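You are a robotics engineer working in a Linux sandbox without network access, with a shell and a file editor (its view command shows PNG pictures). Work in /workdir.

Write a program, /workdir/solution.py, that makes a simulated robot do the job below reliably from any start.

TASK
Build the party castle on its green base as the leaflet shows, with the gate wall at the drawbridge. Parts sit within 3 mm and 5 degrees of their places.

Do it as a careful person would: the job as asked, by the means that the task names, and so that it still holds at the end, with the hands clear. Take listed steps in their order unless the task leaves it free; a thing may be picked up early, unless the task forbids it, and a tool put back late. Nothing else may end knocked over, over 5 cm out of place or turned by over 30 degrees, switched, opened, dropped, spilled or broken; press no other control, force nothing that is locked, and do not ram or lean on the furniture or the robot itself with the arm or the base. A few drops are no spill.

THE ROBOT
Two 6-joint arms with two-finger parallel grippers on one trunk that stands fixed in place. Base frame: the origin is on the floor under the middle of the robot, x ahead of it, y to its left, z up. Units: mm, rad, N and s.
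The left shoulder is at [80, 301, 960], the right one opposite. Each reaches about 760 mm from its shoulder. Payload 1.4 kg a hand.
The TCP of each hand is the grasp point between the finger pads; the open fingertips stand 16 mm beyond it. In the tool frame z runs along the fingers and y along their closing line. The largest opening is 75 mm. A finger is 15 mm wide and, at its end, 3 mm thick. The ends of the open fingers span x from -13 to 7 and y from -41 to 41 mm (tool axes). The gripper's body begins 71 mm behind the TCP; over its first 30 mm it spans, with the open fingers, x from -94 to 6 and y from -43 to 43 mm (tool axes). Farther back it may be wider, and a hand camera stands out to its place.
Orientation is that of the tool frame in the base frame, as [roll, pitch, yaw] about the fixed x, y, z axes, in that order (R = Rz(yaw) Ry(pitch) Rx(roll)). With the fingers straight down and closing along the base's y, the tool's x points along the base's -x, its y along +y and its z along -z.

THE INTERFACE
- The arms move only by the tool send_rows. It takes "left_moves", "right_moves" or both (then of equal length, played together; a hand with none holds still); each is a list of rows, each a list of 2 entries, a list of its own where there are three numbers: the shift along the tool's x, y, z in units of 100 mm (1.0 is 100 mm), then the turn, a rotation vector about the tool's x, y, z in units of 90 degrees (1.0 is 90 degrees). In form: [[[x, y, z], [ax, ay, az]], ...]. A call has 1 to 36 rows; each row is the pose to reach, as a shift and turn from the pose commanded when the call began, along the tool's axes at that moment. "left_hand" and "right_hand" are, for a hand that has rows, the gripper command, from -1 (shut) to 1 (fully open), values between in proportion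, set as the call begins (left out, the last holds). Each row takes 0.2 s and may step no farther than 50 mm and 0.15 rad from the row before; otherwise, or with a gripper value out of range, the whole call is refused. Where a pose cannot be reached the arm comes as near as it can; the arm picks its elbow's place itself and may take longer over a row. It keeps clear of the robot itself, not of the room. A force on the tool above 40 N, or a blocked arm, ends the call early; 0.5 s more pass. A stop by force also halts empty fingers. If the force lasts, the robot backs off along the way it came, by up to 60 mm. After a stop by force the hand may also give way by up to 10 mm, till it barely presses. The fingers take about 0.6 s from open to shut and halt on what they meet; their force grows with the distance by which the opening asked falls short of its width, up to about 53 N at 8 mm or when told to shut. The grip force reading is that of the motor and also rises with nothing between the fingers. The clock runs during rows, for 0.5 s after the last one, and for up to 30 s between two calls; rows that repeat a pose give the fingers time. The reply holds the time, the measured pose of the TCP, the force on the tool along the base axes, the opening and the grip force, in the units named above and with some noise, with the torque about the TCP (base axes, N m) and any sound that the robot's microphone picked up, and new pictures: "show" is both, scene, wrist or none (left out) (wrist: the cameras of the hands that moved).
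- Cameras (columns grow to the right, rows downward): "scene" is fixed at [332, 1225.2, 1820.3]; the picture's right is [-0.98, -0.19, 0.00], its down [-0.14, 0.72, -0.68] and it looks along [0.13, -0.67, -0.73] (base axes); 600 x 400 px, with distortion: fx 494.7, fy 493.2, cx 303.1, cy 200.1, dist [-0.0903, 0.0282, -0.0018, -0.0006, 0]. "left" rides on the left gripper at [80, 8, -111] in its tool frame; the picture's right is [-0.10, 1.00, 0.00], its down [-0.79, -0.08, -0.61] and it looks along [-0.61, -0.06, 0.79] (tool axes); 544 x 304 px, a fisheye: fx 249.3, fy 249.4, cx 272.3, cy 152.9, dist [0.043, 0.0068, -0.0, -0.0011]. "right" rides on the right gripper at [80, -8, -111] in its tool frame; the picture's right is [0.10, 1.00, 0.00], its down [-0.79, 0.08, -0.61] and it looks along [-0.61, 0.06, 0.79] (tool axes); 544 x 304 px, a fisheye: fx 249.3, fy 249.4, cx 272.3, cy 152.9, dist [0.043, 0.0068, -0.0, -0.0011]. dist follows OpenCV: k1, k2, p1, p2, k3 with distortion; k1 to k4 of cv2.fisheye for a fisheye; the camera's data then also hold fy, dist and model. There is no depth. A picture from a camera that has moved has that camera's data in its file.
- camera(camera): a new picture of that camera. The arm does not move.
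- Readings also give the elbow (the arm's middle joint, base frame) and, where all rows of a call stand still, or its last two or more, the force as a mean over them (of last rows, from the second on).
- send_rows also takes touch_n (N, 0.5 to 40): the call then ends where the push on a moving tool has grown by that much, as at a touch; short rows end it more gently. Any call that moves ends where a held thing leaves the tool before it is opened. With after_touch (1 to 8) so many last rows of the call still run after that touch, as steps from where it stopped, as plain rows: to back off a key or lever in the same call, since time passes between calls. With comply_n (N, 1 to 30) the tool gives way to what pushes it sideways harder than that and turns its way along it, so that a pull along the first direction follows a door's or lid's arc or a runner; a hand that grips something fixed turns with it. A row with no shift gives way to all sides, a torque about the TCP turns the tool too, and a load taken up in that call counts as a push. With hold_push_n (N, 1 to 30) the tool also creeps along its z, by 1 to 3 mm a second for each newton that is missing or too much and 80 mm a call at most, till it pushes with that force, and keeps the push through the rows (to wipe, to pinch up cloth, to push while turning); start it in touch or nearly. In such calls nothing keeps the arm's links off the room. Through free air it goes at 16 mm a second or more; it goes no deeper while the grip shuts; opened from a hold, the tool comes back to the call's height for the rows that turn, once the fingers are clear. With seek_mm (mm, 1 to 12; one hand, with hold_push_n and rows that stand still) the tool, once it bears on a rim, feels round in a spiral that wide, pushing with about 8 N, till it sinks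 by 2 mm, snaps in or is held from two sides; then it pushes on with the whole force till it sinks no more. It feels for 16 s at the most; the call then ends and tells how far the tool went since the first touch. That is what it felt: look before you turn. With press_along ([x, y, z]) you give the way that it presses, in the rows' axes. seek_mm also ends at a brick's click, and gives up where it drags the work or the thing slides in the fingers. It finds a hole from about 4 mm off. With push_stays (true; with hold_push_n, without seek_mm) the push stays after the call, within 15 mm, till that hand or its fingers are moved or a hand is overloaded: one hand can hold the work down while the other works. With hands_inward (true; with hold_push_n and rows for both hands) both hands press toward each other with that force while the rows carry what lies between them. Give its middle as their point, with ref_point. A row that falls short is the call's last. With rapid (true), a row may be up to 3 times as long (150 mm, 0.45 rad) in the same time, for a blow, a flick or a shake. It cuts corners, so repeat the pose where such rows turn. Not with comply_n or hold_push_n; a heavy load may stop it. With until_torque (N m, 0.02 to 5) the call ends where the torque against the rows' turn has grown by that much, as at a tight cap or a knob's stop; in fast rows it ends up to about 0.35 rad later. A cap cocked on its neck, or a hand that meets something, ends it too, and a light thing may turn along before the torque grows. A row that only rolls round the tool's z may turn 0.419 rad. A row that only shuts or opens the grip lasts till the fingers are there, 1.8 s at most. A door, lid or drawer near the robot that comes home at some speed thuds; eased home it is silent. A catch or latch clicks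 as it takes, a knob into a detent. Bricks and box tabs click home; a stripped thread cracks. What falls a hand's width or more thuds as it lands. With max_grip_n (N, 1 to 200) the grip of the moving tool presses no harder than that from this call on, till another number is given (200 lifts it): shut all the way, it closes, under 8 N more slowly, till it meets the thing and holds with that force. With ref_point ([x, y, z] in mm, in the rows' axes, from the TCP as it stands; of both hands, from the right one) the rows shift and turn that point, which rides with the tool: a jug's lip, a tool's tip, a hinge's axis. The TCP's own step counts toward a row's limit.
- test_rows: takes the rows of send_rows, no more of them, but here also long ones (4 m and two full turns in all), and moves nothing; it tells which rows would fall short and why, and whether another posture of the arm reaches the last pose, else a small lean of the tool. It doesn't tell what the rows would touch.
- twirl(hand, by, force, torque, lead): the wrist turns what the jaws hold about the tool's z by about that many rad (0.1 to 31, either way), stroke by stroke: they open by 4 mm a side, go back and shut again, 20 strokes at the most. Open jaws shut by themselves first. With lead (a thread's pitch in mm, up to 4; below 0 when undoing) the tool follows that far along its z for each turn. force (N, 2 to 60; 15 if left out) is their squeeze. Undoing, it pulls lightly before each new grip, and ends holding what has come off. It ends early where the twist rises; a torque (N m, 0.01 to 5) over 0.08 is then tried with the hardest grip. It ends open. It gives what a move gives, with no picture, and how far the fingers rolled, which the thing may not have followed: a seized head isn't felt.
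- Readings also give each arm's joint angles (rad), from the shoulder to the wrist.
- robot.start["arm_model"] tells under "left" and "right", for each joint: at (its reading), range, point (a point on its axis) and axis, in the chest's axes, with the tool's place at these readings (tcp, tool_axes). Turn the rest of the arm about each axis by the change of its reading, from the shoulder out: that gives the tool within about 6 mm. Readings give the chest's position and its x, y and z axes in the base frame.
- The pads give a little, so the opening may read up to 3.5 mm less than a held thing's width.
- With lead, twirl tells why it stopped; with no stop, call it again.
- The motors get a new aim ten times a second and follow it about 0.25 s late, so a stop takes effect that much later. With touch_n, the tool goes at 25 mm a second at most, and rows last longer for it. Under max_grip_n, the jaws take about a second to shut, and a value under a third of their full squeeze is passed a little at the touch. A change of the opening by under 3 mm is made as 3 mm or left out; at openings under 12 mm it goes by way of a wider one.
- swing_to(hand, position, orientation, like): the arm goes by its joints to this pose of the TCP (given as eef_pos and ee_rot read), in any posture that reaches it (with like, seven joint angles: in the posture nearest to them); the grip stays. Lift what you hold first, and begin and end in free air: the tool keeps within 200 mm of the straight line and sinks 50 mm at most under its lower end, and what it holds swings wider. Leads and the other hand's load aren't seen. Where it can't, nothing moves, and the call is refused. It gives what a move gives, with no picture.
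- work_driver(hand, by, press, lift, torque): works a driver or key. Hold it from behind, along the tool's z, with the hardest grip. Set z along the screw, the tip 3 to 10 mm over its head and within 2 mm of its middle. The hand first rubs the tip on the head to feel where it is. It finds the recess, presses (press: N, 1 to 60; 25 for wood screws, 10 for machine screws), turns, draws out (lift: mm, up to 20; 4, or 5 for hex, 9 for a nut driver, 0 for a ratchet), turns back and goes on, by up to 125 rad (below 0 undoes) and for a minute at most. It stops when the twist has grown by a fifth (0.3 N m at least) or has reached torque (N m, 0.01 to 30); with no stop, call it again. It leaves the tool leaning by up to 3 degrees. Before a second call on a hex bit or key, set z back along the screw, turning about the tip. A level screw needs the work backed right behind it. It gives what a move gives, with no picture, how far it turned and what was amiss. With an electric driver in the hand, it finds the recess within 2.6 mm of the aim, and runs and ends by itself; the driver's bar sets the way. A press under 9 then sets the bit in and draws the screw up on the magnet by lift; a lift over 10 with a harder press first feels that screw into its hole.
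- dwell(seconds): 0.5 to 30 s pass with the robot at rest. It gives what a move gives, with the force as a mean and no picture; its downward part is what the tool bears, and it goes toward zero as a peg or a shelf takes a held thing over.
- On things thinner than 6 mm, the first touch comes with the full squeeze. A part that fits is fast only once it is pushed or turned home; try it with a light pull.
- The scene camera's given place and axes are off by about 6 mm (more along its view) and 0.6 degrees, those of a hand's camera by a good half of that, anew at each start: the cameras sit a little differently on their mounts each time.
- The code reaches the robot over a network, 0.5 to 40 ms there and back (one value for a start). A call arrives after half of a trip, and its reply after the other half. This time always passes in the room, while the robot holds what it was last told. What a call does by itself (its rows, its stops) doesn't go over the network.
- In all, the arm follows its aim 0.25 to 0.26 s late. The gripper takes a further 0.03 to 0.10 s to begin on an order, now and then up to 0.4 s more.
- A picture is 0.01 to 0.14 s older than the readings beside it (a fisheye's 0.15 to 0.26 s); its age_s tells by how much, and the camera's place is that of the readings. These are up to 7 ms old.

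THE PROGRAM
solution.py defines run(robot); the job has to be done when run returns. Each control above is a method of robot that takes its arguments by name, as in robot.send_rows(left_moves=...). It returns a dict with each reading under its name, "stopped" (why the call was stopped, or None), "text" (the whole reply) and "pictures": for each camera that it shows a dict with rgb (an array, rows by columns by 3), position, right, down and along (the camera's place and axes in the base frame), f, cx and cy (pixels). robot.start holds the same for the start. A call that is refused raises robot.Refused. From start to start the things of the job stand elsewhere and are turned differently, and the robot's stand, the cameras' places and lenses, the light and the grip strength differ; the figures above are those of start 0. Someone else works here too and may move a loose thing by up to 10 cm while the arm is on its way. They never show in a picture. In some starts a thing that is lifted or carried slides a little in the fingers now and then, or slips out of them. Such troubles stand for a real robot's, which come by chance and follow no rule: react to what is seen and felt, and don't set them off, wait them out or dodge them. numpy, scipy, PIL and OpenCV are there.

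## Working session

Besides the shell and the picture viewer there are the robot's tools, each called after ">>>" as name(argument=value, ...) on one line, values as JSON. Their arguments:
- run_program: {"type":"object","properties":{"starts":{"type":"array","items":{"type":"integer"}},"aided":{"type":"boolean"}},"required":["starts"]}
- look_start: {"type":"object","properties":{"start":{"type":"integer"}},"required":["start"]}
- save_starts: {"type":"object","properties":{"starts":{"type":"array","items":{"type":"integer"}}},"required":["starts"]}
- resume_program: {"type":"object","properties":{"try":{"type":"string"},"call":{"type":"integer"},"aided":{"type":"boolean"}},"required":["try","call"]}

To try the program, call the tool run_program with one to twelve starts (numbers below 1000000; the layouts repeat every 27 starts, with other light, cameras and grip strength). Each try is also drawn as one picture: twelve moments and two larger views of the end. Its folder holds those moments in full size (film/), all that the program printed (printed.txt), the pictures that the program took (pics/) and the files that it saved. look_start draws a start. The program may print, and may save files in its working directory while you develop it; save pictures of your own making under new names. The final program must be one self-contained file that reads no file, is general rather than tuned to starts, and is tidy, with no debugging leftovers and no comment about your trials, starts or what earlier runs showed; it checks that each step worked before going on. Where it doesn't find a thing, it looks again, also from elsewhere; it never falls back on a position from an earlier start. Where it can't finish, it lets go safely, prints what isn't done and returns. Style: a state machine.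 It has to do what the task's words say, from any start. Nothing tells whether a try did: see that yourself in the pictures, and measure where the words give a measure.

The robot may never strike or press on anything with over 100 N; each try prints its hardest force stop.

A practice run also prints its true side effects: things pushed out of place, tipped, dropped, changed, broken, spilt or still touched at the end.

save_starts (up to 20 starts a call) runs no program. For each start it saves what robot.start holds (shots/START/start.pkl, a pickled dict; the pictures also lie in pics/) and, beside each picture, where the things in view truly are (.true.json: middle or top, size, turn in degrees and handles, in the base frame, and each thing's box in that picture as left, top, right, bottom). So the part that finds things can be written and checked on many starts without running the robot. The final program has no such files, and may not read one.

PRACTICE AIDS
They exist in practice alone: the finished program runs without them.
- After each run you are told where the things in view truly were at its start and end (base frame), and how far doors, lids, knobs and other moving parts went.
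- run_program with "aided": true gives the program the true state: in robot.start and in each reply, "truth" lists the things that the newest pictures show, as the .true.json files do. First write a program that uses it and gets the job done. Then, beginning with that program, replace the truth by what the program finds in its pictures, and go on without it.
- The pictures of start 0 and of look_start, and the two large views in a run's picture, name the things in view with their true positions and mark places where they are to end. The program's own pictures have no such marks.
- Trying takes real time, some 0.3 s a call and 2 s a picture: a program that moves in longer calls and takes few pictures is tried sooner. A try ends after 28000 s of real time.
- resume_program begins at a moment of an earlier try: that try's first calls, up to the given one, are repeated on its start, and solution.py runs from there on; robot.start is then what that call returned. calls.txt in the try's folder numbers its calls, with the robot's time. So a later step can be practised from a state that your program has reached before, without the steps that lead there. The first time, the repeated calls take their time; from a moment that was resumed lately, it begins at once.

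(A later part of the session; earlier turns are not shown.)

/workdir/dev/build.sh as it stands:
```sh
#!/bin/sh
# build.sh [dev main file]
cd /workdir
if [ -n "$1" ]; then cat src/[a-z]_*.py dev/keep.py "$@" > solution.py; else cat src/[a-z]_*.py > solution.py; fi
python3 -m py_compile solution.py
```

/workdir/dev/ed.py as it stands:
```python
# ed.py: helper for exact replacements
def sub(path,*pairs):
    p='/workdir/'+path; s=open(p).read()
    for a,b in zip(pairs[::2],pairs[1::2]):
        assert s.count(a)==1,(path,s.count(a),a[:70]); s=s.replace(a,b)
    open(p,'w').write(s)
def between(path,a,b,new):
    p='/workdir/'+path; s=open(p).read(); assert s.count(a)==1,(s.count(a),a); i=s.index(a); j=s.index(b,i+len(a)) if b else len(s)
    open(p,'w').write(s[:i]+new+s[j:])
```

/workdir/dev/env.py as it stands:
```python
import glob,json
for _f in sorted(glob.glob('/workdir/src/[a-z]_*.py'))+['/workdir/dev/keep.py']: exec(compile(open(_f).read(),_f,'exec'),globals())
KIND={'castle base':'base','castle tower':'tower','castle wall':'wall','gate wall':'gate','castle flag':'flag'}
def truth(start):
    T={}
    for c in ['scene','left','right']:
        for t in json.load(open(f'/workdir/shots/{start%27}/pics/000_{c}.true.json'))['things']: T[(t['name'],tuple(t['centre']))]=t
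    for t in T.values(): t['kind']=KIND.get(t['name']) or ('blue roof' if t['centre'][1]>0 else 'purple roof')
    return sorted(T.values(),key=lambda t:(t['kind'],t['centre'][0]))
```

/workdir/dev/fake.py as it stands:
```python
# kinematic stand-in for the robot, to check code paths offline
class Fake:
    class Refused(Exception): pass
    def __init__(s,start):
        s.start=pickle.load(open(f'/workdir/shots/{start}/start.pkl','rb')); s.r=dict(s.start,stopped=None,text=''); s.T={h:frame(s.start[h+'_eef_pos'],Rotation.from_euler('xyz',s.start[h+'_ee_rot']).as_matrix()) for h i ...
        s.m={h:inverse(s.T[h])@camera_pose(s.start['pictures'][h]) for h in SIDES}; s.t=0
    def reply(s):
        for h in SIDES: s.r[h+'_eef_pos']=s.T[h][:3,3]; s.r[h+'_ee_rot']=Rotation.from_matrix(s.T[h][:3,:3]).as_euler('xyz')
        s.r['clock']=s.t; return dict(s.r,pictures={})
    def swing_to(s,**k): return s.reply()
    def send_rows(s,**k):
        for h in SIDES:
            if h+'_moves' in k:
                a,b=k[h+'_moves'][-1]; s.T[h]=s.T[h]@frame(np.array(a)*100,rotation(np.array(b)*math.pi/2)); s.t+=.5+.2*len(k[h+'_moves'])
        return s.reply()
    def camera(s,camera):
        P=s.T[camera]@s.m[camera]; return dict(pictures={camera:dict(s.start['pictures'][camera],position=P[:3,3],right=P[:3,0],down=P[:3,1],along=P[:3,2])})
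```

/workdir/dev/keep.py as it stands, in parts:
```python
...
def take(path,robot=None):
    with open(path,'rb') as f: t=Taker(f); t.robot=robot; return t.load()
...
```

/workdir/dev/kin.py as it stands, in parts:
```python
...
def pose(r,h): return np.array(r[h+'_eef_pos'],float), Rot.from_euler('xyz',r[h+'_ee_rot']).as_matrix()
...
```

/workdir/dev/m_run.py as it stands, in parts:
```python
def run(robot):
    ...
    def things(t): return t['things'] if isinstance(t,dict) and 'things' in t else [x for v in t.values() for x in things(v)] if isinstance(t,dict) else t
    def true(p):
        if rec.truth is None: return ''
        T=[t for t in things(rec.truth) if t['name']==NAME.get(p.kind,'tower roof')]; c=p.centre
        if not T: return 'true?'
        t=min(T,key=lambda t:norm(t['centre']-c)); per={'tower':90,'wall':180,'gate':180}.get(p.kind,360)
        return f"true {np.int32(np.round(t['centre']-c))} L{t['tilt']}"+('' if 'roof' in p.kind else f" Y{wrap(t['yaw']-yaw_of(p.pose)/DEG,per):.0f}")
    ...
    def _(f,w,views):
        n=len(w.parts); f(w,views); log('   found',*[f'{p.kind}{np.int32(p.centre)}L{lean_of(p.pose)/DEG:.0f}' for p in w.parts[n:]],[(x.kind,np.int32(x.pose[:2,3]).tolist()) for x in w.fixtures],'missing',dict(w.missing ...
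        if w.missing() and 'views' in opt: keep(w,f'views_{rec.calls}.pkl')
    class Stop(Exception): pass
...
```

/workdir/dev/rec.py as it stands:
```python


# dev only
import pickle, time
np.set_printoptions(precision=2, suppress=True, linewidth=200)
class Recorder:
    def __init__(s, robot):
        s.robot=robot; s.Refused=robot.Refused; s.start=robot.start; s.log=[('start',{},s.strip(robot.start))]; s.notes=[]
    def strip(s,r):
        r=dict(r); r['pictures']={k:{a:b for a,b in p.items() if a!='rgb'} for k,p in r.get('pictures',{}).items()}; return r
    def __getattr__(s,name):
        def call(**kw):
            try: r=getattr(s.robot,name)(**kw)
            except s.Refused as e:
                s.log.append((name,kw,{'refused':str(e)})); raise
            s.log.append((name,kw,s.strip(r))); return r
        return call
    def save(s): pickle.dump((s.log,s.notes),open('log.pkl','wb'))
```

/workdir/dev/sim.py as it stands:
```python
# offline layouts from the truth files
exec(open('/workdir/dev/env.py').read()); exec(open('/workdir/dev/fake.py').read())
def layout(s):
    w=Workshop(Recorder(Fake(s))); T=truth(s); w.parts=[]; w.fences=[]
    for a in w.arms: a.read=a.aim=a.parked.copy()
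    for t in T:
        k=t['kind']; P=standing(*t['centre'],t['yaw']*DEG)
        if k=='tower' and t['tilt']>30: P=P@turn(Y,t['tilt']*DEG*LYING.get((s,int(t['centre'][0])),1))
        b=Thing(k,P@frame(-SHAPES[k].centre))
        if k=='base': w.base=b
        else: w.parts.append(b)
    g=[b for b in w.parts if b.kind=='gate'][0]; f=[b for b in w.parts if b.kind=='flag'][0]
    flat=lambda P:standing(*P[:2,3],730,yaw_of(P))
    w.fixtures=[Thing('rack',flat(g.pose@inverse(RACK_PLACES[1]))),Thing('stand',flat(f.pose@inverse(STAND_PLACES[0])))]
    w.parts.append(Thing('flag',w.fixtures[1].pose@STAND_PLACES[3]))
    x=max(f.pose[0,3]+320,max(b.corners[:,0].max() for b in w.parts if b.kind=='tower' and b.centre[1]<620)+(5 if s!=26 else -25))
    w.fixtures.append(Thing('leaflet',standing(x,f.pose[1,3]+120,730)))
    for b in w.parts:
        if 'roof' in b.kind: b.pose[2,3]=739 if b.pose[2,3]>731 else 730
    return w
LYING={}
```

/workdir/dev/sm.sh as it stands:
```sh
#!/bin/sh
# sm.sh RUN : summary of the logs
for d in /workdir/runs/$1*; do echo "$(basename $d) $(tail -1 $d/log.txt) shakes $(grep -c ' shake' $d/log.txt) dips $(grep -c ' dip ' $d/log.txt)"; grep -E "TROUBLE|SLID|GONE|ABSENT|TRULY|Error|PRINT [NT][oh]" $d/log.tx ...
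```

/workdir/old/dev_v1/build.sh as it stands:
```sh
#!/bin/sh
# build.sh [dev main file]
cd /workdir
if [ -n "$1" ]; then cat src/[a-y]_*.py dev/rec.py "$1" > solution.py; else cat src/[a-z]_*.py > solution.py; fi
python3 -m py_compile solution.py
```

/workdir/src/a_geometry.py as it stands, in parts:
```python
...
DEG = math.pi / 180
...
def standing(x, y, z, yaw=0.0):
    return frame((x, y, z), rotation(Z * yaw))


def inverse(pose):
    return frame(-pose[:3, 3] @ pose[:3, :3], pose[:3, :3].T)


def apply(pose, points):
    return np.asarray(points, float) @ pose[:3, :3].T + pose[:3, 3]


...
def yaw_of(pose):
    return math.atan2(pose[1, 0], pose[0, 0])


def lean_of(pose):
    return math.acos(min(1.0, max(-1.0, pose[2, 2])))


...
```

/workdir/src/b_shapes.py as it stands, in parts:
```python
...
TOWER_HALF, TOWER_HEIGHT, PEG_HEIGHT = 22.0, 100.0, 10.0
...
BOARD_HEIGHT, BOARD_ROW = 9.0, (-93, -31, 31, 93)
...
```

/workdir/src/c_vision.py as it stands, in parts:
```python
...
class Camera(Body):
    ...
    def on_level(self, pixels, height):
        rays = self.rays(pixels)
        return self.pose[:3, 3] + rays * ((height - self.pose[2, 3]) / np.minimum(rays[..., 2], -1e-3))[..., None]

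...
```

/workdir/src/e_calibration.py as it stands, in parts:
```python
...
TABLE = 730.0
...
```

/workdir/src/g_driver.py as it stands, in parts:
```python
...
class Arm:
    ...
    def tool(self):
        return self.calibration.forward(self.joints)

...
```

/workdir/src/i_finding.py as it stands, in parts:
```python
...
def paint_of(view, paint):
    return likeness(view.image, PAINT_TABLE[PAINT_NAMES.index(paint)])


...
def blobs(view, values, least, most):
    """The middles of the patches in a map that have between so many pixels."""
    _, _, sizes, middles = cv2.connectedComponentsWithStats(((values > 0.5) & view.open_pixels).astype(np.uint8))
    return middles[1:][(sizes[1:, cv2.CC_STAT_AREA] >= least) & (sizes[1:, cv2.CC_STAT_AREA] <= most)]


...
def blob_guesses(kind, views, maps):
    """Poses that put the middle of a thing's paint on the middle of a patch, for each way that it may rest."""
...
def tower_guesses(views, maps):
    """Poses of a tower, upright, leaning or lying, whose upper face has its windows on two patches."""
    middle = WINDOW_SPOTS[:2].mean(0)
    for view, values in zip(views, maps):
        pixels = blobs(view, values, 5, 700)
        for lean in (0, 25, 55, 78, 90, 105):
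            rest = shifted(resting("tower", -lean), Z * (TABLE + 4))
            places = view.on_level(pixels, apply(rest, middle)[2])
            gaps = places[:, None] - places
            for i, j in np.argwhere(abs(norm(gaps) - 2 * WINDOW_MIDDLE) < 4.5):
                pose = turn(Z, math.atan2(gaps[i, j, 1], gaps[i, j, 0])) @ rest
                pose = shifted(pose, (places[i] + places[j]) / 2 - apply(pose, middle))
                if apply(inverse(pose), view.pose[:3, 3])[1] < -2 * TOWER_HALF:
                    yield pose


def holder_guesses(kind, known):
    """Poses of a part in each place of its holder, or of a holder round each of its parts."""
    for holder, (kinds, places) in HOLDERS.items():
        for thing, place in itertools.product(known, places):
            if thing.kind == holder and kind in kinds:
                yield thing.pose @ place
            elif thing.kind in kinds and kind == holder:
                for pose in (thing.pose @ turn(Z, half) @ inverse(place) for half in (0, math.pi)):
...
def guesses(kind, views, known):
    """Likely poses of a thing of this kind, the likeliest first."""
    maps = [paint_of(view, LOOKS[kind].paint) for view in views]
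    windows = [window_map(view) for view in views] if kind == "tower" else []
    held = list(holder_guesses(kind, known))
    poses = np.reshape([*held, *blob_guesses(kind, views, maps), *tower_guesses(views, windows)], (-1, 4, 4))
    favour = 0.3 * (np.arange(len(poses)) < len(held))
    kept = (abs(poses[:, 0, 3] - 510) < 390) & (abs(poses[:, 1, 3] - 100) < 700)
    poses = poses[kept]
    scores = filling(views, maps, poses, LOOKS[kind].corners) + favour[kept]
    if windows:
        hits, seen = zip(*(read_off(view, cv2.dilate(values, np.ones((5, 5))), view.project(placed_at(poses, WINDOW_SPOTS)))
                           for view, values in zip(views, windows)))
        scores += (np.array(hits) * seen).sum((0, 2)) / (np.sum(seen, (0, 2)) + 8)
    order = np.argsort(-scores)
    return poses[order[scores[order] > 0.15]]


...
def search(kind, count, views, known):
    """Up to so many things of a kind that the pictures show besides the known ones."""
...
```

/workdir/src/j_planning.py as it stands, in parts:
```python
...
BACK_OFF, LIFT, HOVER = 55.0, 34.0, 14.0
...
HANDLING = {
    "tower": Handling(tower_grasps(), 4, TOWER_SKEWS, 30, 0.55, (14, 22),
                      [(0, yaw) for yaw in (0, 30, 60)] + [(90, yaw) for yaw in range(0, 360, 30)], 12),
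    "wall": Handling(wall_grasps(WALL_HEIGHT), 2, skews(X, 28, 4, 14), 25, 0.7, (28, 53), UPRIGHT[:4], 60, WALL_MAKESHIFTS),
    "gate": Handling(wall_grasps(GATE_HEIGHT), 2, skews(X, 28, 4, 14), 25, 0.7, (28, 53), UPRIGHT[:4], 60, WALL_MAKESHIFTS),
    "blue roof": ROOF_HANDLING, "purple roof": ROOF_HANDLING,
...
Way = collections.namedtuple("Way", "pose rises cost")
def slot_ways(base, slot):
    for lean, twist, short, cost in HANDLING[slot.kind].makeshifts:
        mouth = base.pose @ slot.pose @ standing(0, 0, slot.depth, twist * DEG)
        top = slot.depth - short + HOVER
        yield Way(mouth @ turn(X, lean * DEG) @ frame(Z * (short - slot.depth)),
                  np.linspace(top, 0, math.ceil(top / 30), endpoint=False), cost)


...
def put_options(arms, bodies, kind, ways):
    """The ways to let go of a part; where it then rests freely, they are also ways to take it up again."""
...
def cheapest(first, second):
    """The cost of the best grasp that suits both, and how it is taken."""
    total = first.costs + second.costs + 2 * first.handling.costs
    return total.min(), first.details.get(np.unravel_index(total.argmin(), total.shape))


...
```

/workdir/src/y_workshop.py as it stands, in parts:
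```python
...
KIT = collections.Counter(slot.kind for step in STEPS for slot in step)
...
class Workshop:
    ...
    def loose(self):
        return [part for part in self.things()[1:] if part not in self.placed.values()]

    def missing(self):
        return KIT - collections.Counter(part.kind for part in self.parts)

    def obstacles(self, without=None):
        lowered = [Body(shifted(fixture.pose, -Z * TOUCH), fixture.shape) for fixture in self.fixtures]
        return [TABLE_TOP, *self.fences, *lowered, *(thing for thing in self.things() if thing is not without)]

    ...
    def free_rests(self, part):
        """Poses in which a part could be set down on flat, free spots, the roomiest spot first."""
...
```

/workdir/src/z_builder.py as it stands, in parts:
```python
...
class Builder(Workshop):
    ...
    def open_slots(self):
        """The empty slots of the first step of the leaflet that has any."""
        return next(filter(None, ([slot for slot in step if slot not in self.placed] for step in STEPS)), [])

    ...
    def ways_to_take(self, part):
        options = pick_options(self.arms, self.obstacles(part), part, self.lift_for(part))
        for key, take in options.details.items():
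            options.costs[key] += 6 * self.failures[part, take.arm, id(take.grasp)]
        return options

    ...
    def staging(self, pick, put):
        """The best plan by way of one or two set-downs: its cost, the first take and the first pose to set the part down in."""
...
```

View /workdir/viz/a.png

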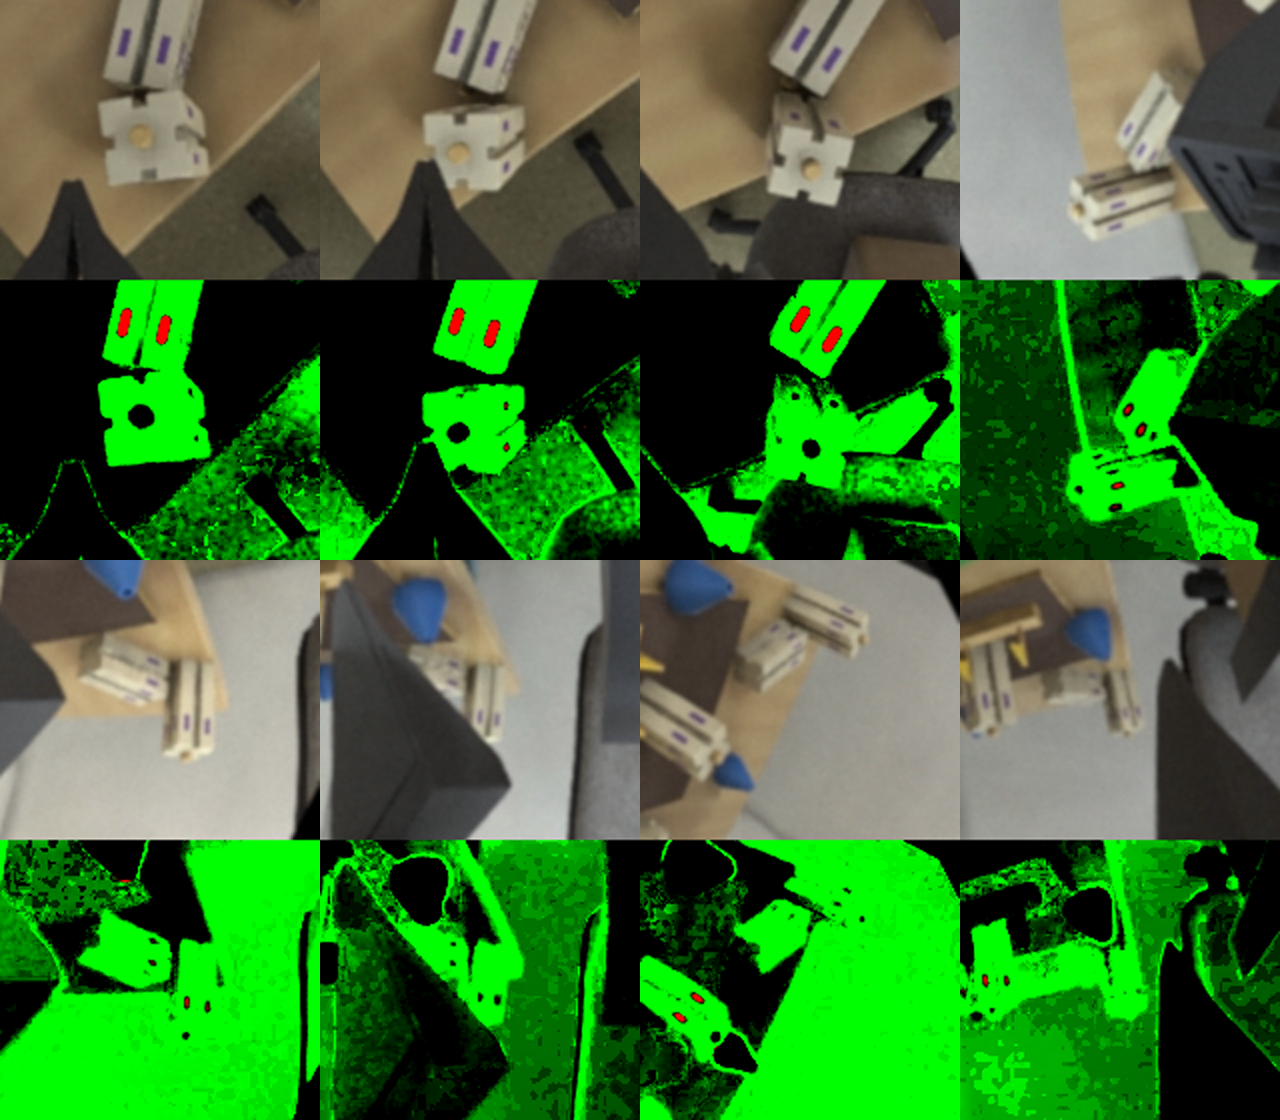

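```bash
cd /workdir && ls runs | tr '\n' ' '; echo; du -sh runs; df -h /workdir | tail -1; cat dev/keep.py; cat dev/t28.py | head -60
```

```text
003_start0 004_start0 005_start0 006_start0 006_start27 007_start0 008_start3 009_start7 010_start0 010_start3 010_start35 010_start7 011_start2 012_start2 013_start2 014_start2 015_start2 016_start2 017_start2 018_start2 019_start2 020_start2 021_start2 022_start54 022_start55 022_start60 022_start62 022_start71 022_start72 022_start74 022_start80 023_start13 023_start16 023_start23 024_start23 025_start23 026_start13 026_start16 026_start2 026_start23 026_start24 026_start3 027_start0 027_start2 028_start0 028_start2 029_start29 029_start30 029_start31 029_start32 029_start34 029_start39 030_start31 031_start101 031_start81 031_start87 031_start89 031_start95 031_start98 032_start110 032_start113 
2.9G	runs
/dev/vda        252G  4.4G   77G   6% /


# dev only
import pickle, time, os, glob, io, sys, traceback
np.set_printoptions(precision=2, suppress=True, linewidth=220)
G_=globals()
def fmt(d): return np.round(d*[1,1,1,1/DEG,1/DEG,1/DEG],1)
class Recorder:
    def __init__(s, robot, first=0):
        s.robot=robot; s.Refused=robot.Refused; s.start=robot.start; s.calls=first; s.pics={'left':0,'right':0}; s.clock=0; s.log=[]
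    truth=None; watch=staticmethod(lambda t:0)
    def __getattr__(s,name):
        def call(**kw):
            s.calls+=1
            r=getattr(s.robot,name)(**kw); s.clock=r.get('clock',s.clock); s.last=r
            if r.get('truth') is not None and name=='camera': s.truth=r['truth']; s.watch(r['truth'])
            for h,p in r.get('pictures',{}).items(): s.pics[h]+=1; p['number']=s.calls
            return r
        return call
class Keeper(pickle.Pickler):
    def persistent_id(s,o):
        if isinstance(o,type) and G_.get(o.__name__) is o and o.__module__==Recorder.__module__: return ('class',o.__name__)
        if isinstance(o,Recorder): return ('robot',)
        if isinstance(o,Slot): return ('slot',o.name)
        if o is s.refused: return ('refused',)
        if isinstance(o,Shape):
            for k,v in SHAPES.items():
                if v is o: return ('shape',k)
            if hasattr(o,'made'): return ('made',)+o.made
        if isinstance(o,np.ndarray) and o.shape==(304,544,3):
            return ('image',str(o.dtype),cv2.imencode('.jpg',np.clip(o,0,255).astype(np.uint8),[1,97,cv2.IMWRITE_JPEG_SAMPLING_FACTOR,cv2.IMWRITE_JPEG_SAMPLING_FACTOR_444])[1].tobytes())
class Taker(pickle.Unpickler):
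    robot=None
    def persistent_load(s,p):
        if p[0]=='class': return G_[p[1]]
        if p[0]=='robot': return s.robot
        if p[0]=='slot': return [x for st in STEPS for x in st if x.name==p[1]][0]
        if p[0]=='refused': return getattr(s.robot,'Refused',KeyError)
        if p[0]=='shape': return SHAPES[p[1]]
        if p[0]=='made': return G_[p[1]](*p[2])
        if p[0]=='image': return cv2.imdecode(np.frombuffer(p[2],np.uint8),1).astype(p[1])
def _mark(name):
    f=G_[name]
    def g(*a): o=f(*a); o.made=(name,a); return o
    G_[name]=g
for _n in('hand_shape','wrist_shape','limb_shape'): _mark(_n)
def keep(o,path):
    with open(path,'wb') as f: k=Keeper(f); k.refused=getattr(o,'refused',k); k.dump(o)
def take(path,robot=None):
    with open(path,'rb') as f: t=Taker(f); t.robot=robot; return t.load()
def overlay(v,sightings=(),sc=2,lim=1.0,box=None):
    im=cv2.resize(np.clip(v.image,0,255).astype(np.uint8),None,fx=sc,fy=sc,interpolation=cv2.INTER_CUBIC); P=[]
    for s in sightings:
        if s.view is not v or not len(s.points): continue
        uv=(v.project(apply(s.body.pose,s.points))+.5)*sc-.5; m=np.full(len(uv),np.nan); m[s.found]=s.misses()[0]; P.append(uv)
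        for u,e in zip(uv,m):
            c=(255,0,0) if np.isnan(e) else (255,255,0) if abs(e)>lim else (0,255,255)
            x,y=int(round(u[0])),int(round(u[1])); im[max(y,0):max(y+1+(sc>2),0),max(x,0):max(x+1+(sc>2),0)]=c
    if box and P:
        c=(P[0].min(0)+P[0].max(0))/2; im=cv2.getRectSubPix(im,(box,box),(int(c[0]),int(c[1])))
    return im[::-1,::-1].copy()
def sheet(ims,cols,out='/workdir/viz/a.png',labels=None):
    H=max(i.shape[0] for i in ims);W=max(i.shape[1] for i in ims)
    ims=[cv2.copyMakeBorder(i,0,H-i.shape[0],0,W-i.shape[1],0) for i in ims]
    for k,i in enumerate(ims): cv2.putText(i,str(labels[k] if labels else k),(3,14),0,.5,(255,255,0),1)
    while len(ims)%cols: ims.append(np.zeros_like(ims[0]))
    cv2.imwrite(out,np.vstack([np.hstack(ims[i:i+cols]) for i in range(0,len(ims),cols)])[:,:,::-1])
exec(open('/workdir/dev/sim.py').read())
for s in eval(sys.argv[1]):
    w=layout(s); t=time.time(); out=[]; loose=list(w.parts)
    for step in STEPS:
        slots=list(step)
        while slots:
            B=w.obstacles(); kinds={x.kind for x in slots}
            P={p:pick_options(w.arms,w.obstacles(p),p,LIFT) for p in loose if p.kind in kinds}
            D={sl:put_options(w.arms,B,sl.kind,slot_ways(w.base,sl)) for sl in slots}
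            W={sl:put_options(w.arms,B+[Thing(o.kind,w.base.pose@o.pose) for o in slots if o is not sl],sl.kind,slot_ways(w.base,sl)) for sl in slots}
            cost=lambda a,b:min(cheapest(a,b)[0],30+min(a.costs.min(),40)+min(b.costs.min(),40))
            pairs=[(sl,p) for sl in slots for p in P if p.kind==sl.kind]
            sl,p=ranked_jobs({k:cost(P[k[1]],D[k[0]]) for k in pairs},{k:cost(P[k[1]],W[k[0]]) for k in pairs})[0]
            c,take=cheapest(P[p],D[sl])
            tag=sl.kind[0].upper() if sl.kind!='gate' else 'G'
            f=lambda O:''.join('LR'[i] for i in range(2) if np.isfinite(O.costs[i].min())) or '-'
            if np.isfinite(c):
                k=[k for k,v in P[p].details.items() if v is take][0]; e=difference(inverse(w.base.pose@sl.pose)@D[sl].details[k].pose,np.eye(4)); Q=D[sl].details[k].pose
                tw=wrap(yaw_of(Q)-yaw_of(w.base.pose@sl.pose))/DEG if sl.kind=='flag' else 0
                out.append(f"{tag}{take.arm.side[0].upper()}{c:.0f}"+(f"s{take.skew/DEG:.0f}" if take.skew else '')+(f"d{e[2]:.0f}" if e[2]>1 else '')+(f"l{lean_of(Q)/DEG:.0f}" if lean_of(Q)>.01 else '')+(f"t{tw:.0f}" if abs(tw)>1 else ''))
            else: out.append(f'{tag}[{f(P[p])}>{f(D[sl])}]')
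            loose.remove(p); slots.remove(sl); p.pose=w.base.pose@sl.pose
    print(s,' '.join(o for o in out if len(o)>3),'%.0fs'%(time.time()-t),flush=True)
```

```bash
cd /workdir && cat > /tmp/e.py <<'EOF'
exec(open('dev/ed.py').read())
sub('src/i_finding.py','''                if apply(inverse(pose), view.pose[:3, 3])[1] < -2 * TOWER_HALF:
                    yield pose
''','''                if apply(inverse(pose), view.pose[:3, 3])[1] < -2 * TOWER_HALF:
                    yield pose


def peg_guesses(views):
    """Poses of an upright tower that has its peg on a small wooden patch; seen from above it shows no windows."""
    for view in views:
        for pixel, height in itertools.product(blobs(view, paint_of(view, "wood"), 30, 700), (0, BOARD_HEIGHT)):
            x, y, _ = view.on_level(pixel, TABLE + height + TOWER_HEIGHT + 0.7 * PEG_HEIGHT)
            yield from (standing(x, y, TABLE + height, yaw * DEG) for yaw in range(0, 90, 15))
''')
sub('src/i_finding.py','''    poses = np.reshape([*held, *blob_guesses(kind, views, maps), *tower_guesses(views, windows)], (-1, 4, 4))
''','''    marked = [*tower_guesses(views, windows), *peg_guesses(views)] if windows else []
    poses = np.reshape([*held, *blob_guesses(kind, views, maps), *marked], (-1, 4, 4))
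''')
sub('dev/m_run.py',"if w.missing() and 'views' in opt:","if w.missing() and 'views' in opt or opt.get('views')=='2':")
EOF
python3 /tmp/e.py; cat > dev/t41.py <<'EOF'
exec(open('/workdir/dev/env.py').read())
import sys
w=take(sys.argv[1]); kind=sys.argv[2]
w.parts=[p for p in w.parts if p.kind not in(kind,'flag')] if kind!='flag' else [p for p in w.parts if p.kind!=kind]
w.fixtures=[f for f in w.fixtures if f.kind!='stand' and f.kind!=kind]
f0=locate
def locate(th,*a,**k):
    p=th.centre; r=f0(th,*a,**k); print('  try',np.int32(p),'->',np.int32(th.centre),'L%.0f Y%.0f'%(lean_of(th.pose)/DEG,yaw_of(th.pose)/DEG),'%.0f %.2f'%r); return r
t=time.time(); r=search(kind,KIT[kind] or 1,w.views,w.things()+w.fixtures); print([np.int32(p.centre).tolist() for p in r],time.time()-t)
EOF
python3 dev/t41.py runs/031_start87/views_98.pkl tower
```

```text
  try [463 318 794] -> [465 318 793] L0 Y49 823 0.88
  try [465 319 794] -> [465 318 793] L0 Y49 822 0.88
  try [465 318 794] -> [465 318 793] L0 Y49 853 0.86
  try [385 539 756] -> [387 538 751] L90 Y32 919 0.70
  try [676 441 766] -> [686 442 749] L90 Y-52 1163 0.78
  try [681 442 756] -> [686 442 749] L90 Y-52 1167 0.77
  try [386 535 766] -> [387 538 753] L91 Y32 690 0.69
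  try [675 440 766] -> [686 442 749] L90 Y-52 1170 0.77
  try [388 542 766] -> [387 538 751] L90 Y32 779 0.72
  try [321 589 794] -> [323 590 784] L0 Y53 913 0.60
  try [323 590 785] -> [323 590 784] L0 Y53 910 0.60
  try [325 588 785] -> [323 590 784] L0 Y53 935 0.60
  try [778  78 789] -> [782  82 794] L7 Y-82 300 0.19
  try [ 672 -328  783] -> [ 676 -327  773] L61 Y-28 50 0.03
  try [ 650 -289  766] -> [ 649 -286  776] L74 Y-152 42 0.03
  try [772  20 789] -> [774  22 799] L2 Y-96 200 0.13
  try [ 649 -288  766] -> [ 646 -284  778] L71 Y-145 36 0.03
  try [ 670 -333  766] -> [ 680 -338  765] L81 Y4 63 0.04
  try [ 643 -290  783] -> [ 645 -291  783] L58 Y-144 29 0.03
  try [ 640 -314  783] -> [ 639 -305  785] L53 Y-37 46 0.03
  try [ 660 -305  766] -> [ 663 -298  769] L75 Y-157 50 0.04
  try [746  81 783] -> [738  80 787] L53 Y-106 144 0.11
  try [748  50 793] -> [755  54 807] L20 Y-96 148 0.10
  try [ 484 -242  794] -> [ 485 -246  792] L3 Y102 24 0.06
  try [ 487 -264  789] -> [ 491 -256  791] L7 Y-98 24 0.07
  try [ 638 -329  766] -> [ 637 -326  768] L81 Y-60 36 0.03
  try [751  79 793] -> [761  81 803] L12 Y-95 215 0.14
  try [ 659 -289  756] -> [ 659 -291  760] L80 Y-144 33 0.02
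  try [ 640 -293  783] -> [ 646 -286  782] L59 Y-149 49 0.03
  try [ 355 -486  785] -> [ 360 -485  784] L5 Y88 205 0.19
  try [ 604 -276  783] -> [ 609 -274  786] L49 Y-119 35 0.04
  try [ 633 -316  783] -> [ 642 -313  774] L60 Y-60 38 0.03
  try [ 653 -283  766] -> [ 655 -272  768] L103 Y-152 23 0.02
  try [ 278 -342  785] -> [ 277 -343  787] L6 Y3 133 0.12
[[686, 442, 749], [465, 318, 793], [387, 538, 751], [323, 590, 784]] 4.78473687171936
```

```bash
cd /workdir && cat dev/sim.py dev/t34.py; cat > dev/t42.py <<'EOF'
exec(open('/workdir/dev/env.py').read())
for s in range(27):
    T=truth(s)
    L=[t for t in T if t['kind']=='tower' and t['tilt']>20]
    if L: print(s,[(np.int32(t['centre']).tolist(),t['yaw'],t['tilt']) for t in L])
EOF
python3 dev/t42.py; python3 -c "
import json;print(json.load(open('/workdir/shots/14/pics/000_scene.true.json'))['things'][1])"
```

```text
# offline layouts from the truth files
exec(open('/workdir/dev/env.py').read()); exec(open('/workdir/dev/fake.py').read())
def layout(s):
    w=Workshop(Recorder(Fake(s))); T=truth(s); w.parts=[]; w.fences=[]
    for a in w.arms: a.read=a.aim=a.parked.copy()
    for t in T:
        k=t['kind']; P=standing(*t['centre'],t['yaw']*DEG)
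        if k=='tower' and t['tilt']>30: P=P@turn(Y,t['tilt']*DEG*LYING.get((s,int(t['centre'][0])),1))
        b=Thing(k,P@frame(-SHAPES[k].centre))
        if k=='base': w.base=b
        else: w.parts.append(b)
    g=[b for b in w.parts if b.kind=='gate'][0]; f=[b for b in w.parts if b.kind=='flag'][0]
    flat=lambda P:standing(*P[:2,3],730,yaw_of(P))
    w.fixtures=[Thing('rack',flat(g.pose@inverse(RACK_PLACES[1]))),Thing('stand',flat(f.pose@inverse(STAND_PLACES[0])))]
    w.parts.append(Thing('flag',w.fixtures[1].pose@STAND_PLACES[3]))
    x=max(f.pose[0,3]+320,max(b.corners[:,0].max() for b in w.parts if b.kind=='tower' and b.centre[1]<620)+(5 if s!=26 else -25))
    w.fixtures.append(Thing('leaflet',standing(x,f.pose[1,3]+120,730)))
    for b in w.parts:
        if 'roof' in b.kind: b.pose[2,3]=739 if b.pose[2,3]>731 else 730
    return w
LYING={}
exec(open('/workdir/dev/env.py').read())
def why(b,p,n=8):
    H=HANDLING[p.kind]; tools=((p.pose@H.symmetries)[:,None]@H.tools).reshape(-1,4,4); out=[]
    for a in b.arms:
        seq=[tools,backed_off(tools,20),backed_off(tools,BACK_OFF),shifted(tools,Z*LIFT)]
        J=np.array([a.calibration.backward(t) for t in seq]); lw=a.calibration.leeway(J); ok=np.flatnonzero(lw[0]>-.05)
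        if not len(ok): continue
        sp=Space(a,b.obstacles(),H.openings[0]); J=np.nan_to_num(J)
        cl=np.array([sp.clearance(j[ok],12.) for j in J]); s0=Space(a,[],H.openings[0]); c0=np.array([s0.clearance(j[ok],12.) for j in J])
        for k in np.argsort(-np.minimum(lw[:,ok].min(0)*100,cl.min(0)-3.5))[:n]:
            T=tools[ok[k]]; print(a.side,'tilt %.0f head %.0f'%(math.acos(-T[2,2])/DEG,math.atan2(T[1,2],T[0,2])/DEG),'x',T[:3,0].round(1),'lee',lw[:,ok[k]].round(2),'clear',cl[:,k].round(1),'self',c0[:,k].round(1),J[0,ok[k]].round(2))
if __name__=='__main__':
    b=take(sys.argv[1]); why(b,[p for p in b.loose() if p.kind==sys.argv[2]][0])
0 [([513, 633, 752], 13.0, 90)]
6 [([383, 535, 752], 32.0, 90), ([680, 438, 752], -52.0, 90)]
8 [([577, 301, 752], 53.0, 90)]
12 [([518, 520, 752], 155.0, 90)]
14 [([697, 339, 752], -84.0, 90)]
15 [([488, 520, 752], 101.0, 90)]
17 [([585, 666, 752], -9.0, 90)]
18 [([651, 583, 752], 169.0, 90)]
20 [([194, 559, 752], -136.0, 90), ([579, 561, 752], 141.0, 90)]
21 [([404, 633, 752], 0.0, 90)]
25 [([716, 561, 752], 149.0, 90)]
26 [([570, 414, 779], -168.0, 55)]
{'name': 'castle tower', 'centre': [462.0, 568.0, 785.0], 'size': [44.0, 44.0, 110.0], 'yaw': -72.0, 'tilt': 0, 'foot_top_z': [730.0, 840.0], 'box': [208, 283, 235, 320]}
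```

```bash
cd /workdir && dev/sm.sh 031 170 5; for r in 95 98 101; do grep -E "found|->|PRINT" runs/031_start$r/log.txt | grep -v grip | sed 's/  */ /g' | cut -c1-420 | head -8; echo; done
```

```text
031_start101  372    585 END placed 3 troubles 7 cpu 55 shakes 33 dips 4
 105 226 TROUBLE stopped in row 4 (left hand): the arm was blocked; the commanded pose is now the measured one
 245 408 TROUBLE stopped in row 4 (left hand): the arm was blocked (forearm on something outside); the commanded pose is now the measured one
 249 413 TROUBLE stopped in row 6 (left hand): the arm was blocked; the commanded pose is now the measured one
 253 418 TROUBLE stopped in row 5 (left hand): the arm was blocked; the commanded pose is now the measured one
 257 423 TROUBLE stopped in row 5 (left hand): the arm was blocked; the commanded pose is now the measured one
031_start81  972   1472 END placed 16 troubles 1 cpu 132 shakes 73 dips 16
 277 450 SLID [ 1.2 -3.9 -4.5 -0.8 1.1 0.6] 158:223 43.7 true [ 9 -4 0] L90 Y-21
 446 693 SLID [-0.4 -5.1 1.1 -3.6 0.2 -0.8] 17:18/111:123 5.3 true [11 -2 -1] L2 Y1
 629 959 ABSENT back left tower 0:0/4:65 [-0. 0. 0. 0. 0. -0.1] true [12 1 0] L0 Y0
 698 1069 TROUBLE stopped in row 2 (right hand): the force on the tool passed its limit at 40 N (the readings are from after the stop); the commanded pose is now the meas
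 922 1380 SLID [-0. 4.7 2.9 -0.1 -0.4 -1.7] 47:59/66:78 4.0 true [-122 -6 -59] L4 Y5
031_start87  767   1202 END placed 3 troubles 1 cpu 81 shakes 20 dips 4
 165 299 TRULY MOVED castle flag [582. 251. 769.]
 183 324 TRULY MOVED castle tower [330. 569. 790.]
 185 326 TRULY MOVED castle tower [330. 551. 789.]
 187 330 TRULY MOVED castle tower [319. 576. 775.]
 189 332 TROUBLE stopped in row 2 (left hand): the force on the tool passed its limit at 40 N (the readings are from after the stop); the commanded pose is now the measur
031_start89 1045   1635 END placed 16 troubles 1 cpu 159 shakes 70 dips 24
 117 253 TRULY MOVED castle flag [473. 213. 769.]
 533 846 ABSENT back left tower 0:0/20:207 [ 0. -0. -0. 0.1 0. -0.7] true [13 -5 0] L0 Y0
 536 850 ABSENT back left tower 0:0/22:183 [-0. -0. -0. 0. -0.1 -0.1] true [13 -6 0] L0 Y-1
 539 854 ABSENT back left tower 0:0/22:181 [ 0. -0. -0. 0.1 -0. -0. ] true [13 -6 0] L0 Y-1
 542 859 ABSENT back left tower 0:0/20:175 [-0. -0. -0. 0. -0.1 -0.6] true [12 -6 0] L0 Y0
031_start95  281    456 END placed 3 troubles 0 cpu 39 shakes 6 dips 3
 281 456 PRINT Not done: back right tower, left wall, right wall, back wall, gate, front left roof, front right roof, back right roof, back left roof, front left flag, fr
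031_start98  269    448 END placed 3 troubles 0 cpu 39 shakes 12 dips 4
 233 387 SLID [-3.9 0.2 -4.9 -0.3 1.3 1.2] 126:182 43.7 true [ 4 -9 2] L1 Y-3
 269 448 PRINT Not done: back left tower, left wall, right wall, back wall, gate, front left roof, front right roof, back right roof, back left roof, front left flag, fro
 99 192 found gate[ 448 -204 779]L0 wall[ 573 -204 770]L0 wall[ 510 -203 770]L0 wall[ 386 -204 771]L0 blue roof[370 344 766]L0 blue roof[352 491 765]L0 purple roof[ 372 -316 767]L0 purple roof[ 359 -409 763]L16 tower[699 342 752]L90 tower[586 524 785]L0 tower[446 442 794]L0 flag[449 267 770]L0 flag[386 268 769]L0 flag[573 263 770]L0 flag[511 262 770]L0 [('leaflet', [736, 418]), ('rack', [480, -260]), ('stand', [480, 
 135 261 found tower[460 571 785]L0 [('leaflet', [736, 418]), ('rack', [480, -260]), ('stand', [480, 363])] missing {}
 135 261 -> back left tower [586 524 785] left pinch [ 0. 0. 72.] tilt 38 in part 38 skew 0 open 70.0 rest None cpu 2
 184 325 -> front left tower [446 442 794] left pinch [ 0. 0. 72.] tilt 23 in part 23 skew 0 open 70.0 rest None cpu 1
 227 378 -> front right tower [460 571 785] left pinch [ 0. 0. 72.] tilt 23 in part 23 skew 0 open 70.0 rest None cpu 1
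 274 445 found tower[695 341 752]L90 [('leaflet', [736, 418]), ('rack', [480, -260]), ('stand', [480, 363])] missing {}
 279 450 found tower[694 341 752]L90 [('leaflet', [736, 418]), ('rack', [480, -260]), ('stand', [480, 363])] missing {}
 281 456 PRINT Not done: back right tower, left wall, right wall, back wall, gate, front left roof, front right roof, back right roof, back left roof, front left flag, front right flag, back right flag, back left flag

 98 194 found gate[ 502 -129 778]L0 wall[ 561 -110 770]L0 wall[621 -91 770]L0 wall[ 442 -147 771]L0 blue roof[386 456 767]L0 blue roof[416 573 765]L0 purple roof[ 421 -231 766]L0 purple roof[ 612 -275 766]L0 tower[598 462 794]L0 tower[655 640 785]L0 tower[725 581 785]L0 tower[582 674 752]L90 flag[615 353 770]L0 flag[431 352 770]L0 flag[555 351 771]L0 flag[493 352 770]L0 [('leaflet', [783, 498]), ('rack', [548, -174])
 98 194 -> back right tower [598 462 794] left pinch [ 0. 0. 72.] tilt 30 in part 30 skew 0 open 70.0 rest None cpu 1
 154 280 -> front right tower [655 640 785] left pinch [ 0. 0. 72.] tilt 60 in part 60 skew 12 open 75.0 rest None cpu 1
 212 355 -> front left tower [725 581 785] left pinch [ 0. 0. 72.] tilt 68 in part 68 skew 12 open 75.0 rest None cpu 0
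 262 434 found tower[580 673 753]L90 [('leaflet', [783, 498]), ('rack', [548, -174]), ('stand', [523, 448])] missing {}
 267 441 found tower[580 673 752]L90 [('leaflet', [783, 498]), ('rack', [548, -174]), ('stand', [523, 448])] missing {}
 269 448 PRINT Not done: back left tower, left wall, right wall, back wall, gate, front left roof, front right roof, back right roof, back left roof, front left flag, front right flag, back right flag, back left flag

 99 196 found gate[ 356 -204 778]L0 wall[ 418 -204 770]L0 wall[ 480 -204 770]L0 wall[ 294 -205 771]L0 blue roof[431 541 757]L0 blue roof[227 225 762]L13 purple roof[ 269 -317 766]L0 purple roof[ 436 -416 762]L13 tower[513 433 794]L0 tower[364 357 794]L0 tower[202 561 752]L90 tower[590 563 752]L90 flag[360 265 770]L0 flag[295 265 770]L0 flag[481 258 772]L8 flag[417 259 771]L7 [('leaflet', [652, 378]), ('rack', [387, -
 99 196 -> front right tower [202 561 752] left pinch [ 0. 0. 72.] tilt 38 in part 52 skew 0 open 70.0 rest None cpu 2
 105 226 PRINT grasp: stopped in row 4 (left hand): the arm was blocked; the commanded pose is now the measured one
 105 226 -> front right tower [513 433 794] left pinch [ 0. 0. 72.] tilt 22 in part 23 skew 0 open 70.0 rest None cpu 2
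 165 302 -> back right tower [364 357 794] left pinch [ 0. 0. 72.] tilt 23 in part 23 skew 0 open 70.0 rest None cpu 1
 239 393 -> back left tower [202 561 753] left pinch [ 0. 0. 72.] tilt 45 in part 45 skew 0 open 70.0 rest None cpu 1
 245 408 PRINT grasp: stopped in row 4 (left hand): the arm was blocked (forearm on something outside); the commanded pose is now the measured one
 245 408 -> back left tower [203 562 754] left pinch [ 0. 0. 72.] tilt 29 in part 60 skew 0 open 70.0 rest None cpu 1
```

```bash
cd /workdir && cat dev/t33.py; ls runs/031_start98/ck* runs/031_start95/ck* | tr '\n' ' '; python3 dev/t33.py runs/031_start98/ck_267.pkl; python3 dev/t34.py runs/031_start98/ck_267.pkl tower;  python3 dev/t33.py runs/031_start95/ck_279.pkl
```

```text
exec(open('/workdir/dev/env.py').read())
b=take(sys.argv[1])
for p in b.things()+b.fixtures: 
    if p not in b.placed.values(): print(p.kind,p.centre.round(),round(lean_of(p.pose)/DEG),round(yaw_of(p.pose)/DEG),end='; ')
print()
slots=next(filter(None,([slot for slot in step if slot not in b.placed] for step in STEPS)),None)
for p in b.loose():
    if any(s.kind==p.kind for s in slots): print(p.kind,p.centre.round(),b.ways_to_take(p).costs.min(1))
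for s in slots: print(s.name,put_options(b.arms,b.obstacles(),s.kind,slot_ways(b.base,s)).costs.min(1))
runs/031_start95/ck_135.pkl runs/031_start95/ck_156.pkl runs/031_start95/ck_184.pkl runs/031_start95/ck_204.pkl runs/031_start95/ck_227.pkl runs/031_start95/ck_245.pkl runs/031_start95/ck_267.pkl runs/031_start95/ck_274.pkl runs/031_start95/ck_279.pkl runs/031_start98/ck_119.pkl runs/031_start98/ck_154.pkl runs/031_start98/ck_175.pkl runs/031_start98/ck_212.pkl runs/031_start98/ck_233.pkl runs/031_start98/ck_255.pkl runs/031_start98/ck_262.pkl runs/031_start98/ck_267.pkl runs/031_start98/ck_98.pkl base [503. 136. 739.] 0 -92; gate [ 503. -129.  778.] 0 107; wall [ 562. -110.  770.] 0 -73; wall [621. -92. 770.] 0 -73; wall [ 443. -148.  772.] 0 -73; blue roof [387. 457. 767.] 0 -135; blue roof [417. 574. 766.] 0 -3; purple roof [ 421. -232.  766.] 0 -88; purple roof [ 612. -276.  766.] 0 46; flag [616. 353. 771.] 0 -89; flag [431. 353. 770.] 0 -90; flag [555. 351. 772.] 0 -91; flag [493. 353. 771.] 0 -90; tower [581. 674. 752.] 90 -9; leaflet [857. 503. 861.] 0 3; rack [ 549. -175.  741.] 0 17; stand [524. 449. 744.] 0 0; 
tower [581. 674. 752.] [13.33   inf]
back left tower [ 0. inf]
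left tilt 90 head 21 x [ 0.4 -0.9  0. ] lee [0.2  0.15 0.08 0.22] clear [-40.5 -26.4  -2.7 -13.7] self [12. 12. 12. 12.] [-0.79  1.53  1.34 -1.28  1.15  1.55]
left tilt 90 head 14 x [ 0.2 -1.   0. ] lee [0.27 0.22 0.16 0.28] clear [-40.5 -26.4  -9.9 -13.7] self [12. 12. 12. 12.] [-0.82  1.56  1.24 -1.21  0.98  1.55]
left tilt 90 head 21 x [ 0.4 -0.9  0. ] lee [0.31 0.26 0.18 0.32] clear [-40.5 -26.4  -1.6 -13.7] self [12. 12. 12. 12.] [-0.82  1.59  1.17 -1.17  1.11  1.55]
left tilt 90 head -1 x [-0. -1.  0.] lee [0.36 0.34 0.3  0.36] clear [-40.5 -26.4 -13.1 -13.7] self [12. 12. 12. 12.] [-0.87  1.68  0.93 -1.    0.67  1.54]
left tilt 90 head 14 x [ 0.2 -1.   0. ] lee [0.33 0.27 0.2  0.34] clear [-40.5 -26.4  -5.8 -13.7] self [12. 12. 12. 12.] [-0.84  1.59  1.15 -1.15  0.97  1.55]
left tilt 90 head 6 x [ 0.1 -1.   0. ] lee [0.39 0.37 0.3  0.43] clear [-40.5 -26.4 -16.3 -13.7] self [12. 12. 12. 12.] [-0.86  1.65  1.   -1.05  0.81  1.55]
left tilt 90 head 21 x [ 0.4 -0.9  0. ] lee [0.25 0.2  0.12 0.26] clear [-40.5 -26.4  -1.6 -13.7] self [12. 12. 12. 12.] [-0.8   1.56  1.27 -1.23  1.13  1.55]
left tilt 90 head 6 x [ 0.1 -1.   0. ] lee [0.36 0.31 0.25 0.37] clear [-40.5 -26.4 -18.6 -13.7] self [12. 12. 12. 12.] [-0.85  1.61  1.11 -1.12  0.82  1.55]
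base [497.  44. 739.] 0 -146; gate [ 449. -204.  779.] 0 90; wall [ 573. -204.  771.] 0 -90; wall [ 511. -204.  770.] 0 -90; wall [ 387. -204.  772.] 0 -90; blue roof [370. 344. 766.] 0 4; blue roof [352. 492. 766.] 0 -175; purple roof [ 373. -316.  768.] 0 3; purple roof [ 359. -410.  763.] 16 -36; flag [449. 267. 771.] 0 -90; flag [387. 268. 770.] 0 -90; flag [574. 264. 771.] 0 -91; flag [511. 263. 770.] 0 -91; tower [695. 342. 752.] 90 -84; leaflet [810. 429. 861.] 0 8; rack [ 480. -261.  741.] 0 0; stand [481. 363. 745.] 0 0; 
tower [695. 342. 752.] [inf inf]
back right tower [0. 0.]
```

```bash
cd /workdir && cat > dev/t43.py <<'EOF'
exec(open('/workdir/dev/env.py').read())
b=take(sys.argv[1]); p=b.part=[p for p in b.loose() if p.kind=='tower'][int(sys.argv[2]) if len(sys.argv)>2 else 0]
slots=b.open_slots(); H=HANDLING['tower']
def show(O): return {('L','R')[s]:[(int(H.grasps[i].pinch[2]),round(math.acos(-H.grasps[i].tool[2,2])/DEG*np.sign(H.grasps[i].tool[0,2]+1e-9)),round(O.costs[s,i])) for i in np.argsort(O.costs[s])[:8] if np.isfinite(O.costs[s,i])] for s in range(2)}
t=time.time(); pick=b.ways_to_take(p); print('axis',p.pose[:3,2].round(2),'pick',show(pick),time.time()-t)
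put=put_options(b.arms,b.obstacles(),'tower',slot_ways(b.base,slots[0])); print('put',np.isfinite(put.costs).sum(1))
for poses in itertools.islice(b.free_rests(p),9):
    print(len(poses),poses and np.int32(apply(poses[0],p.shape.centre)),end=': ')
    for pose in poses:
        o=put_options(b.arms,b.obstacles(p),'tower',[Way(pose,[LIFT],0.)]); print('%.0f/%.0f'%(cheapest(pick,o)[0],cheapest(o,put)[0]),end=' ')
    print()
t=time.time(); r=b.staging(pick,put); print(r[0],time.time()-t)
EOF
python3 dev/t43.py runs/031_start98/ck_267.pkl
```

```text
axis [ 0.15  0.99 -0.  ] pick {'L': [(42, -120, 13)], 'R': []} 0.18735766410827637
put [24  0]
15 [530 480 794]: inf/0 inf/0 inf/0 inf/inf inf/inf inf/inf inf/inf inf/inf inf/inf inf/inf inf/inf inf/inf inf/inf inf/inf inf/inf 
9 [545 630 785]: inf/3 inf/2 inf/2 43/inf inf/inf inf/inf inf/8 inf/inf inf/inf 
15 [605 525 794]: inf/2 inf/2 inf/4 inf/inf inf/inf inf/inf inf/inf inf/inf inf/inf inf/inf inf/inf inf/inf inf/inf inf/inf inf/inf 
15 [ 500 -285  794]: inf/inf inf/inf inf/inf inf/inf inf/inf inf/inf inf/inf inf/inf inf/inf inf/inf inf/inf inf/inf inf/inf inf/inf inf/inf 
6 [425 -30 785]: inf/0 inf/0 inf/0 inf/inf inf/inf inf/inf 
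3 [455 420 794]: inf/0 inf/0 inf/0 
9 [635 630 785]: inf/inf inf/8 inf/inf inf/inf inf/inf inf/inf inf/inf inf/inf inf/inf 
7 [605 435 794]: inf/0 inf/0 inf/2 inf/inf inf/inf inf/inf inf/inf 
8 [ 635 -195  794]: inf/inf inf/inf inf/inf inf/inf inf/inf inf/inf inf/inf inf/inf 
inf 1.537024974822998
```

```bash
cd /workdir && echo "parts=0 troubles=6 views=2" > dev/options.txt && dev/build.sh dev/m_run.py
```

```text
(no output)
```

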